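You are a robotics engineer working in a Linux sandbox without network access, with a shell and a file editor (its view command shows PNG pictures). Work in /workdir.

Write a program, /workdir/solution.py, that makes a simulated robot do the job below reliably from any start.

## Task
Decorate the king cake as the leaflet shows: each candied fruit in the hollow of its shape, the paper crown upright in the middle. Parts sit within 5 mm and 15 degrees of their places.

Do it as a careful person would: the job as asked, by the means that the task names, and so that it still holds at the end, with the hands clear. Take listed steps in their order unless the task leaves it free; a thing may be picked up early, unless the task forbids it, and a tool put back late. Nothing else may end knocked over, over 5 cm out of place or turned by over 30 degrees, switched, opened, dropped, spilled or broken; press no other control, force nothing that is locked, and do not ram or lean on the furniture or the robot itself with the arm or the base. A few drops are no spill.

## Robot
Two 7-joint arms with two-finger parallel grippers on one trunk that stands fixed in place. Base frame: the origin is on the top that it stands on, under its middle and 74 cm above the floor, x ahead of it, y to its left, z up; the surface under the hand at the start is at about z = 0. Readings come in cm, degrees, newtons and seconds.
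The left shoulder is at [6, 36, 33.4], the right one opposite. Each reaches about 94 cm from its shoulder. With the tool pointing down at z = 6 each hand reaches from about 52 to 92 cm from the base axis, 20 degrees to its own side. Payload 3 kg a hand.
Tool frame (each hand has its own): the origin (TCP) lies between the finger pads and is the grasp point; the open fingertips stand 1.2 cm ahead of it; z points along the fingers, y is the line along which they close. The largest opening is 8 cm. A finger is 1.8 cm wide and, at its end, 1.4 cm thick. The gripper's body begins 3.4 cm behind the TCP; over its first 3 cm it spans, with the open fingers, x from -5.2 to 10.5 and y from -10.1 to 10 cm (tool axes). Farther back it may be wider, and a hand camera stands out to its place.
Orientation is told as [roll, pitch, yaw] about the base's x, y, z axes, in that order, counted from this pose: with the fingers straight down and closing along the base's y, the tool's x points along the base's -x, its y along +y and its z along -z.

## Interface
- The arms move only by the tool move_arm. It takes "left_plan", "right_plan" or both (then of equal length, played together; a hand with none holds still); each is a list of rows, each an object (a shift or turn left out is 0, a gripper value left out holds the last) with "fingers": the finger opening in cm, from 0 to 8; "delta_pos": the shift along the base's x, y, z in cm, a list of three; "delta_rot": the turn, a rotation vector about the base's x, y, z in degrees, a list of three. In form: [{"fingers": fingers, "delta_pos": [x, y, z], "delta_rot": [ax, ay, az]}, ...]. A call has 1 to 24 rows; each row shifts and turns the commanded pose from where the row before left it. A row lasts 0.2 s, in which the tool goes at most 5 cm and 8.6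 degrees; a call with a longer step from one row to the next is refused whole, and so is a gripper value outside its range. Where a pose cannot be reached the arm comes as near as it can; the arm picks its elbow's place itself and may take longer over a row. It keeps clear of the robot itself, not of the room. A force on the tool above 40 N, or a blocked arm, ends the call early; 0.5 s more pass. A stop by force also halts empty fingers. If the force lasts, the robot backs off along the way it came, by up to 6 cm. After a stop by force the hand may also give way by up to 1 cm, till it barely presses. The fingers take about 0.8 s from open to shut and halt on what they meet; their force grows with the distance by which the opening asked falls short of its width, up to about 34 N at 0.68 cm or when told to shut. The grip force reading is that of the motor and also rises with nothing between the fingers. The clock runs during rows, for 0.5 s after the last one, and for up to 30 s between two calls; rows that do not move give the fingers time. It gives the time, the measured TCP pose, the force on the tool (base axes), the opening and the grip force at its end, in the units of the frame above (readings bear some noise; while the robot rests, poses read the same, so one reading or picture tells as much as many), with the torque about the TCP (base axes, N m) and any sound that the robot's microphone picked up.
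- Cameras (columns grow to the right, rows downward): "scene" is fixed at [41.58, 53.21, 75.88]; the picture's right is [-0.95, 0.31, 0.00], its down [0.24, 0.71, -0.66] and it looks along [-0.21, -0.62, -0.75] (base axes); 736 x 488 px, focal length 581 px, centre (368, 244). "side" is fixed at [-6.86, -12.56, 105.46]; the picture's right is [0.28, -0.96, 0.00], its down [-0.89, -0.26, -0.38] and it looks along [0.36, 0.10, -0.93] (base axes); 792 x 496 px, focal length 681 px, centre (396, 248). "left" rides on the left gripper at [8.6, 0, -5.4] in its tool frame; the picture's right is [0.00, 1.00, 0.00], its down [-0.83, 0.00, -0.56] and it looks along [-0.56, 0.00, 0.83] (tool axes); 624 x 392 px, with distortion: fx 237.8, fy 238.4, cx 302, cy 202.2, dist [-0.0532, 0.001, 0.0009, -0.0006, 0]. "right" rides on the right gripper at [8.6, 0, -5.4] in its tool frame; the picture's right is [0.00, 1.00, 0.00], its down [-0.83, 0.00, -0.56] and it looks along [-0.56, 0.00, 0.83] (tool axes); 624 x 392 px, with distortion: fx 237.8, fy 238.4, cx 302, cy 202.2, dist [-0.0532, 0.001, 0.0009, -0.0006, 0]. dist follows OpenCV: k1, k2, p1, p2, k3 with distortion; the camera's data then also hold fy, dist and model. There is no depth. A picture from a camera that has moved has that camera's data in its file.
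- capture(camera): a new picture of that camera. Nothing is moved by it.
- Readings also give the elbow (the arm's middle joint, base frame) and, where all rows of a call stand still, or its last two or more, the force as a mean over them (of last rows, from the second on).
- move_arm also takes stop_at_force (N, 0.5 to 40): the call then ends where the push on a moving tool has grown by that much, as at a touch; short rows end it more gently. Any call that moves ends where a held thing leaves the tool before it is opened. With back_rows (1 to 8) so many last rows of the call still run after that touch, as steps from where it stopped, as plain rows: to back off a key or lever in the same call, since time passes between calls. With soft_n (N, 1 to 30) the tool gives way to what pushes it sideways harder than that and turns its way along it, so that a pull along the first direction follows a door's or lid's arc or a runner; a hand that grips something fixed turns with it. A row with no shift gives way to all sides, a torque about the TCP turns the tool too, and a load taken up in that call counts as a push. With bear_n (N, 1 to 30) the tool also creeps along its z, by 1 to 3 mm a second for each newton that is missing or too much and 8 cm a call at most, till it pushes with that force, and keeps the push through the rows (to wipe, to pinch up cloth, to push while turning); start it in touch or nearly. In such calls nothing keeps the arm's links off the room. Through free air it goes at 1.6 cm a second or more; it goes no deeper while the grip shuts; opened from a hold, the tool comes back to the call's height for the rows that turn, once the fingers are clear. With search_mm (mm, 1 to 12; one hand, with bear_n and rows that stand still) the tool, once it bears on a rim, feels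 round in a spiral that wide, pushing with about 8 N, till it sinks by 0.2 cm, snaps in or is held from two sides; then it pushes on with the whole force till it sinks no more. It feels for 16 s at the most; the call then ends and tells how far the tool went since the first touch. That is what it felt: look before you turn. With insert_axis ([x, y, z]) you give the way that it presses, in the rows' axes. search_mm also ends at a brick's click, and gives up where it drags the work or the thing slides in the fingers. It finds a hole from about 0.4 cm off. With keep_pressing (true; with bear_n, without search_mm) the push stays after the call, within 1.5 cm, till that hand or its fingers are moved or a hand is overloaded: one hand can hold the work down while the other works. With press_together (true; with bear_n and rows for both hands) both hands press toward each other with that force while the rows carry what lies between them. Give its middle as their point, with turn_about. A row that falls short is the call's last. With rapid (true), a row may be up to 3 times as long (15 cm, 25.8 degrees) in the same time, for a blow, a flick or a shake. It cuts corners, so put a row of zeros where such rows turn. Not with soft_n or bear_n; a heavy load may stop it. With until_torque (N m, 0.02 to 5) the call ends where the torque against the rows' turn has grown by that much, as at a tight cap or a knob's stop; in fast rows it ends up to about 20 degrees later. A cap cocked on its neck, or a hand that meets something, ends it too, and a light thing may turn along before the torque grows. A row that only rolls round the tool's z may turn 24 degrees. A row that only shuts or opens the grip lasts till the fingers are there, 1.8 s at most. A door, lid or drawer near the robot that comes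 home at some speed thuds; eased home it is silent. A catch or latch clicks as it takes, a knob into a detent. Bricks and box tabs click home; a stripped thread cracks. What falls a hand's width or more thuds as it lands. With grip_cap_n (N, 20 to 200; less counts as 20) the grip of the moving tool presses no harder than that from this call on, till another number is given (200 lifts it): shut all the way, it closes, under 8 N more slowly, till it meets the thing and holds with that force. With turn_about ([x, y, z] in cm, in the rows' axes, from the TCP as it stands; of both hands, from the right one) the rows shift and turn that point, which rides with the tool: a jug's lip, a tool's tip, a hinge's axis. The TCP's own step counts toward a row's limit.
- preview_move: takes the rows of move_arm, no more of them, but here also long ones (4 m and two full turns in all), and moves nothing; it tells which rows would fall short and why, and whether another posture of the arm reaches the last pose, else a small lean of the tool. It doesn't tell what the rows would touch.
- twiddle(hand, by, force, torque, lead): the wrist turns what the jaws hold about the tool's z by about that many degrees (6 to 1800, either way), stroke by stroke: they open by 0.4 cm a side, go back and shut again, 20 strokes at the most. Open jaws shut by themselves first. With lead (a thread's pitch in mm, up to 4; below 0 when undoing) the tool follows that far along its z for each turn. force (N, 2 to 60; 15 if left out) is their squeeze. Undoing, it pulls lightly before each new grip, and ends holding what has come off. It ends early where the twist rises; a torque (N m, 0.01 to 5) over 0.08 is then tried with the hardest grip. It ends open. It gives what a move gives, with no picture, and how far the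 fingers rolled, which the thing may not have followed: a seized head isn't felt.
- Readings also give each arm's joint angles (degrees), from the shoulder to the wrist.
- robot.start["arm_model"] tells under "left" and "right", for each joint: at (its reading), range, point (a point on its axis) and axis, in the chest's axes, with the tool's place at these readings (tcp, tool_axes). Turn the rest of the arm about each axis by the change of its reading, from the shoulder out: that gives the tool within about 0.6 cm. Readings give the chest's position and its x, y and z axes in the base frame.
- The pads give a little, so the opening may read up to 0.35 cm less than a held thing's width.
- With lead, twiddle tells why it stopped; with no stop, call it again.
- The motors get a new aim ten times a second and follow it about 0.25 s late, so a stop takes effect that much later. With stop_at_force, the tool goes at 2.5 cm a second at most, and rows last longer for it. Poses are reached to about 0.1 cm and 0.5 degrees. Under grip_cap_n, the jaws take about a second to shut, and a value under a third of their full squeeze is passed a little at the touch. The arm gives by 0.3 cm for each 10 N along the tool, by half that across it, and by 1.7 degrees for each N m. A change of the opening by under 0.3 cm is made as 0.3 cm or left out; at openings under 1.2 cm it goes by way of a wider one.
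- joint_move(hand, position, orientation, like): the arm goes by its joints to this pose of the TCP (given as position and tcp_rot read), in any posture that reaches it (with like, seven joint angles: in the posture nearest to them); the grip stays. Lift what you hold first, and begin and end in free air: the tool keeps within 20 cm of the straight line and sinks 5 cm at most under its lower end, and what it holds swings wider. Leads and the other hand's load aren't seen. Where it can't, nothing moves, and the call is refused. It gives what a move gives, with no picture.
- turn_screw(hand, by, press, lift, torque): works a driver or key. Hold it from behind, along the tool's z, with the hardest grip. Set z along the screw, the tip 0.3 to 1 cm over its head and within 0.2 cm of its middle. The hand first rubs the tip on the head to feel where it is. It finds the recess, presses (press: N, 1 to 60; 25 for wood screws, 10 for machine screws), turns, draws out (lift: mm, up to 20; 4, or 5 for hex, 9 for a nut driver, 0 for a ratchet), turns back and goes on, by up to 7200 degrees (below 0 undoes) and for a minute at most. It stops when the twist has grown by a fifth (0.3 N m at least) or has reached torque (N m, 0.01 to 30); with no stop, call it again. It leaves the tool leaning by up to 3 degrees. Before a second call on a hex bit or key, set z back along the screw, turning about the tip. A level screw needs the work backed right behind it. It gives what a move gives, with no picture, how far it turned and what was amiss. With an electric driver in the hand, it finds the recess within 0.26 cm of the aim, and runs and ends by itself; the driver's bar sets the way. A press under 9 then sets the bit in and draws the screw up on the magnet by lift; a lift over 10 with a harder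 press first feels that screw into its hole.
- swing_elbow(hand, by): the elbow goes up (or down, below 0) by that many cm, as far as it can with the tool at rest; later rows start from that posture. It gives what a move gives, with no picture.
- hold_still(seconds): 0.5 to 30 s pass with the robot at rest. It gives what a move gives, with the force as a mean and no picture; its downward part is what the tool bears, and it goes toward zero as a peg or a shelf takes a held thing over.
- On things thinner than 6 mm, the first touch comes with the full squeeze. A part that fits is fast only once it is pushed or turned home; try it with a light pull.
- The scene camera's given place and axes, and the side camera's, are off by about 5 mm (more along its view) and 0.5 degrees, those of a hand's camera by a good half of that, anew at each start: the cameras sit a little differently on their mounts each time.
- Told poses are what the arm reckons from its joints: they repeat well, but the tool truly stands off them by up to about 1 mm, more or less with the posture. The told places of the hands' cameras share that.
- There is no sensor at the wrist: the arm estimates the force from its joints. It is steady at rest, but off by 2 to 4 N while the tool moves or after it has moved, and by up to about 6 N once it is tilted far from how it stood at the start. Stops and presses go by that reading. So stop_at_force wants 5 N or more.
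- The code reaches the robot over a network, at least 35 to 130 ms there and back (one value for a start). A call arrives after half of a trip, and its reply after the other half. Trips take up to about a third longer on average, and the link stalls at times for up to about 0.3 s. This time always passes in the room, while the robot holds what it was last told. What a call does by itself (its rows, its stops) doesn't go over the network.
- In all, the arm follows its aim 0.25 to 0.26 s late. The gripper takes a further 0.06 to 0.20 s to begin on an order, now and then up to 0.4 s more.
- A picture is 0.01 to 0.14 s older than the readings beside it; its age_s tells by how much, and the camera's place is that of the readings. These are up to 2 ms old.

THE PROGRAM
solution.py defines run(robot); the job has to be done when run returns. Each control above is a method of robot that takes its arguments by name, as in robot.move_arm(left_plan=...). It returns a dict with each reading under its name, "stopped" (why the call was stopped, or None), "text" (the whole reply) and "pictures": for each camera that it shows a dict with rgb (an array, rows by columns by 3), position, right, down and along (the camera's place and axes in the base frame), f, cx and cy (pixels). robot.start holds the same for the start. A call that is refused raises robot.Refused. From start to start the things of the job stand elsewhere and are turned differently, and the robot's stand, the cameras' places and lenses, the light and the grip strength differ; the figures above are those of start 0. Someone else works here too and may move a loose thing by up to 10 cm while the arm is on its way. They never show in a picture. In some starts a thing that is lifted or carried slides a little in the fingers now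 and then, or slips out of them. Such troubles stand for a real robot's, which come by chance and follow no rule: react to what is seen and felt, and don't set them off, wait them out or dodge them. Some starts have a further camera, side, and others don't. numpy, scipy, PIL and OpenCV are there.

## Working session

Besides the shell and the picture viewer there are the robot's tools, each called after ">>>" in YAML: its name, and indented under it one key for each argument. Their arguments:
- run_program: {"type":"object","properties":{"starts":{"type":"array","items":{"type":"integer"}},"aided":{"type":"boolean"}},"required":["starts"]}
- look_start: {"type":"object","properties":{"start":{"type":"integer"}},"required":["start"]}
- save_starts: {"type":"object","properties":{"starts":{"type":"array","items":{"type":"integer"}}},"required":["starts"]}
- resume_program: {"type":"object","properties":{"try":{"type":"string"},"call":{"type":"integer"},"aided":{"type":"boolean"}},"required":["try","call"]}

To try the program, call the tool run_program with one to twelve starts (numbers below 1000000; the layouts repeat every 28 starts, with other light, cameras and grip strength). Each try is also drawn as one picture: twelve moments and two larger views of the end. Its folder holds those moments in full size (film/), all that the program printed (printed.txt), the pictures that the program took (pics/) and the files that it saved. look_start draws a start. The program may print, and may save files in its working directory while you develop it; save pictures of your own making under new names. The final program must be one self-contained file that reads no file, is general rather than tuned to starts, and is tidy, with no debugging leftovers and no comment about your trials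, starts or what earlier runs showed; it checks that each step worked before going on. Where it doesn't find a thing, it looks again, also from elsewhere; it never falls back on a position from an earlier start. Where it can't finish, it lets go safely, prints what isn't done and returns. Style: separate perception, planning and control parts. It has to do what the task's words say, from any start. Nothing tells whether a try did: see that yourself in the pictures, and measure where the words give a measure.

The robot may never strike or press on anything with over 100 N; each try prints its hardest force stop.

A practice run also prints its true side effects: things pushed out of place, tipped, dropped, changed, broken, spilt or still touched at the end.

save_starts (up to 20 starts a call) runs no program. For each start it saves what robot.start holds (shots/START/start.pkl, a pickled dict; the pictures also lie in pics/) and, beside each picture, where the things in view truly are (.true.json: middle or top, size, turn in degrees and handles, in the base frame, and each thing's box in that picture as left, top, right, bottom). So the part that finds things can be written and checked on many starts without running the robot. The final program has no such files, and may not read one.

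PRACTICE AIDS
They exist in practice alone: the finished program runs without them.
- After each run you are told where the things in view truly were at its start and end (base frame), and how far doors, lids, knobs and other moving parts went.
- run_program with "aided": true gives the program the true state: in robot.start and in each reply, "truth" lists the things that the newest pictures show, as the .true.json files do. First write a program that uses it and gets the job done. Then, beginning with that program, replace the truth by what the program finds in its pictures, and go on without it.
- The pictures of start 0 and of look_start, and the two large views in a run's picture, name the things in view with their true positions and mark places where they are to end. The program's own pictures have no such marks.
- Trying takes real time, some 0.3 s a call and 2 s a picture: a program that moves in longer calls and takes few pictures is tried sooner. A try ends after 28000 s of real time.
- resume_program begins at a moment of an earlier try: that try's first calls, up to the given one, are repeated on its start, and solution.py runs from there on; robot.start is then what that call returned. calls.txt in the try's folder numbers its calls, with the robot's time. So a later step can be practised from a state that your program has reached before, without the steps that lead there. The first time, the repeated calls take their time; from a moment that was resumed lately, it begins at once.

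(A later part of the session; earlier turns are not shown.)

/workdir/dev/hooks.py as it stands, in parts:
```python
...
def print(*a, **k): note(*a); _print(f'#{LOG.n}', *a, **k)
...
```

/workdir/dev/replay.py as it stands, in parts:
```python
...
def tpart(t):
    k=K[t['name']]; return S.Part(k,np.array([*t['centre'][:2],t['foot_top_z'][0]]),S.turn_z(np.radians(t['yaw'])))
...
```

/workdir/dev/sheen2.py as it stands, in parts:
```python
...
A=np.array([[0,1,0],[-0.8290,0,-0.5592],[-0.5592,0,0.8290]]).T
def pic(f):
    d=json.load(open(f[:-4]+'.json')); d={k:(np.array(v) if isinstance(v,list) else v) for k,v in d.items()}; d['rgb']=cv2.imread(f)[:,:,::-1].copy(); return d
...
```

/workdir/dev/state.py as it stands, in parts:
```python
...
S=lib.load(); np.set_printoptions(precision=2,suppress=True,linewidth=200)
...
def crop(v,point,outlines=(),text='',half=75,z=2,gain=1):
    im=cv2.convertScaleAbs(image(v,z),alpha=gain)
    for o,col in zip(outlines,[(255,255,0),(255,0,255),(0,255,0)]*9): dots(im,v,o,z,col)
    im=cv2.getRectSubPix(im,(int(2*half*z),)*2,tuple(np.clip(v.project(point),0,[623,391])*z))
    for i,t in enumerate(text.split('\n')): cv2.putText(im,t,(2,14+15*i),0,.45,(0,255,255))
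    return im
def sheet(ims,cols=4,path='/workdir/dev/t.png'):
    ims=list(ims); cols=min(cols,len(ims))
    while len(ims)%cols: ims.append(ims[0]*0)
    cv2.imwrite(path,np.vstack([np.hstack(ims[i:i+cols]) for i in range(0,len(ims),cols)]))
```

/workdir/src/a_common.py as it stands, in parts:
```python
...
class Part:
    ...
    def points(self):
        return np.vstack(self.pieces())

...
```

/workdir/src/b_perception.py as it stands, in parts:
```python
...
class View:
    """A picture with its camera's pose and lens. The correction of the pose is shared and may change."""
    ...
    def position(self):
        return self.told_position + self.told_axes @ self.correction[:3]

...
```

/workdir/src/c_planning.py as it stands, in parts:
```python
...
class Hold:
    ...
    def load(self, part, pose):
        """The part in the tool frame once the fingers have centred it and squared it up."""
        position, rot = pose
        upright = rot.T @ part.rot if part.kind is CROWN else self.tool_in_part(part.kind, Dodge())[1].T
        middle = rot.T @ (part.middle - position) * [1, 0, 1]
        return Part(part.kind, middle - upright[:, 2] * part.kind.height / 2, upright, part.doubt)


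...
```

```bash
cd /workdir && cat > /tmp/v3.py <<'E'
import sys; sys.argv=['x','/tmp/none.pkl','zzz']
exec(open('/workdir/dev/sheen2.py').read())
import os
def views(s):
    for f in sorted(glob.glob(f'/workdir/runs/065_start{s}/pics/*_left.png')+glob.glob(f'/workdir/runs/065_start{s}/pics/*_right.png')):
        p=pic(f); ax=np.column_stack([p['right'],p['down'],p['along']]); rot=Rotation.from_matrix(ax@A.T).as_matrix()
        yield int(os.path.basename(f)[:3]),S.View(p,'left',np.zeros(6),np.ones(3)),p['position']-rot@[8.6,0,-5.4]
def truth(s):
    T={}
    for f in glob.glob(f'/workdir/shots/{s%28}/pics/*.true.json'):
        j=json.load(open(f))
        for t in (j if isinstance(j,list) else j['things']): T[t['name'],tuple(t['centre'])]=t
    return [tpart(t) for t in T.values() if t['name'] in K]
ims=[]
for s in (258,259,273,289,298,299):
    V=list(views(s)); O=[p for p in truth(s) if p.kind is S.ORANGE]
    for (n,v,t),(n2,v2,t2) in zip(V,V[1:]):
        o=[p for p in O if np.linalg.norm((p.foot-t)[:2])<1.5]
        if o and t[2]<13 and v2.position[2]>22: ims.append(crop(v2,o[0].middle,[o[0].points()[32:64]],f'{s} {n2}',half=150,z=1)); break
    else: print('none',s)
n,v,t=list(views(259))[-1]; ims.append(crop(v,np.array([33.7,2,5]),[],f'259 end {n}',half=150,z=1))
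for s in (258,297): print(s,' '.join(f'{n}({t[0]:.0f},{t[1]:.0f},{t[2]:.0f})' for n,v,t in views(s) if (n>305 if s==258 else 40<n<215)))
sheet(ims,4)
E
python3 /tmp/v3.py; grep hold_still runs/065_start*/calls.txt
```

```text
258 307(31,40,11) 309(31,40,5) 311(31,40,2) 314(31,40,11) 316(34,15,11) 318(34,15,8) 322(34,15,12) 326(36,10,21) 329(30,-36,13) 331(30,-36,6) 333(30,-36,4) 338(30,-36,13) 342(33,-34,18) 345(30,-36,13) 347(30,-36,6) 349(30,-36,4) 353(30,-36,13) 356(34,7,13) 358(34,7,7) 364(34,7,14) 366(36,10,21)
297 43(37,-32,22) 47(36,-31,11) 49(35,-31,5) 52(35,-31,2) 55(35,-31,11) 58(38,4,11) 60(38,4,8) 64(38,4,12) 68(29,19,11) 71(29,19,5) 73(29,19,2) 77(29,19,11) 79(38,-10,11) 81(38,-10,8) 86(38,-10,12) 91(17,25,11) 93(17,25,5) 96(17,25,2) 99(17,25,11) 102(39,27,11) 104(39,27,3) 110(42,25,10) 113(38,27,11) 115(38,27,5) 118(38,27,2) 121(38,27,11) 124(26,-3,11) 126(26,-3,8) 130(26,-3,12) 134(23,19,11) 136(23,19,5) 138(23,19,2) 141(23,19,11) 144(30,4,11) 146(30,4,8) 150(30,4,12) 154(29,-24,11) 156(29,-24,5) 158(29,-24,2) 161(29,-24,11) 164(30,-10,11) 166(30,-10,8) 170(30,-10,12) 176(41,-31,11) 178(41,-31,5) 180(41,-31,2) 186(41,-31,11) 190(45,-31,18) 193(41,-31,11) 196(41,-31,5) 199(45,-31,18) 201(37,-28,11) 203(37,-28,5) 205(37,-28,2) 209(37,-28,11) 211(42,-3,11) 213(42,-3,8)
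runs/065_start258/calls.txt:299 391.1 s hold_still
runs/065_start258/calls.txt:302 394.0 s hold_still
runs/065_start258/calls.txt:316 410.0 s hold_still
runs/065_start258/calls.txt:321 415.4 s hold_still
runs/065_start297/calls.txt:158 195.0 s hold_still
runs/065_start297/calls.txt:161 197.1 s hold_still
```

View /workdir/dev/t.png

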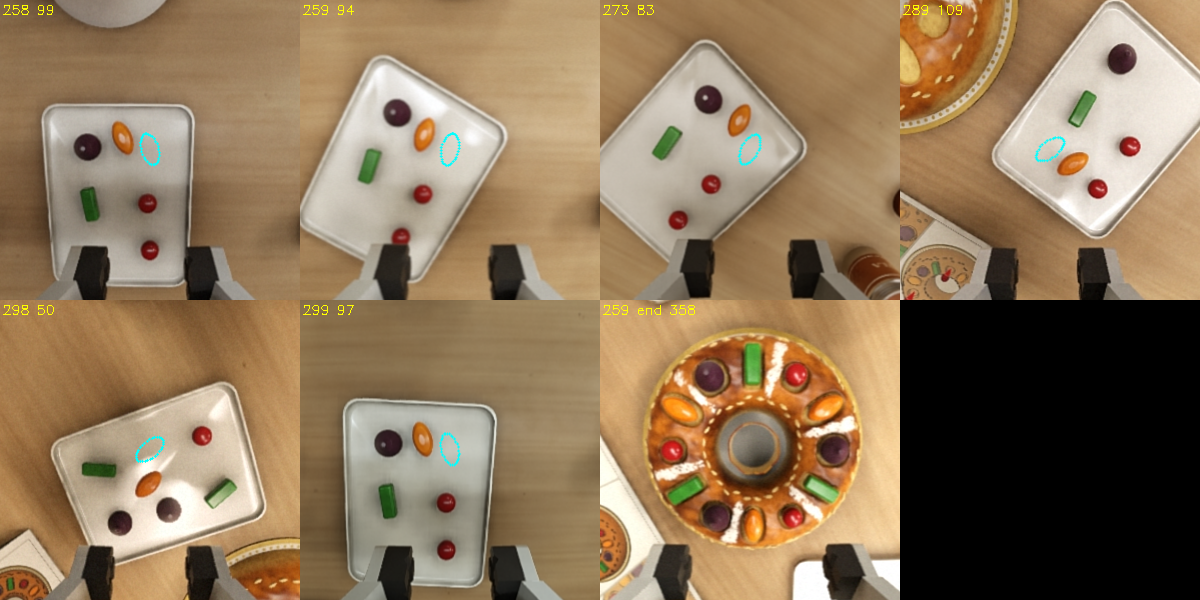

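```bash
cd /workdir && python3 - <<'E'
import cv2,numpy as np,glob
fs=[(258,338),(258,353),(258,366),(297,180),(297,186),(297,199)]
ims=[cv2.resize(cv2.imread(glob.glob(f'/workdir/runs/065_start{s}/pics/{n}_*.png')[0]),(468,294)) for s,n in fs]
cv2.imwrite('/tmp/ev.png',np.vstack([np.hstack(ims[:3]),np.hstack(ims[3:])]))
E
cmp solution.py runs/065_start299/solution.py && echo same-as-tried; awk 'length>120' solution.py | wc -l; grep -n -i "open(\|pickle\|truth\|debug\|TODO\|start [0-9]" solution.py; cp solution.py dev/solution_065.py; python3 - <<'E'
import ast,collections
t=ast.parse(open('/workdir/solution.py').read())
used=collections.Counter([n.id for n in ast.walk(t) if isinstance(n,ast.Name) and isinstance(n.ctx,ast.Load)]+[n.attr for n in ast.walk(t) if isinstance(n,ast.Attribute)])
names=[n.name for n in ast.walk(t) if isinstance(n,(ast.FunctionDef,ast.ClassDef))]+[x.id for n in t.body if isinstance(n,ast.Assign) for a in n.targets for x in ast.walk(a) if isinstance(x,ast.Name)]+[a.asname or a.name for n in t.body if isinstance(n,(ast.Import,ast.ImportFrom)) for a in n.names]
print('unused:',[n for n in names if not used[n]])
E
```

```text
same-as-tried
0
unused: []
```

View /tmp/ev.png

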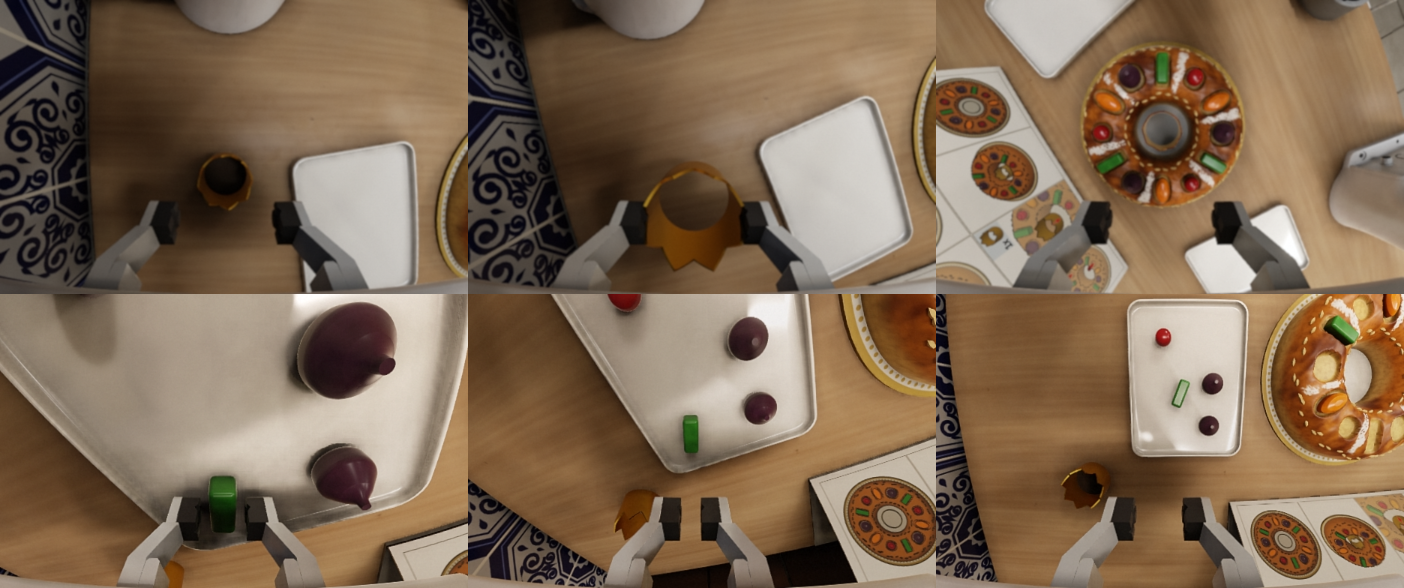

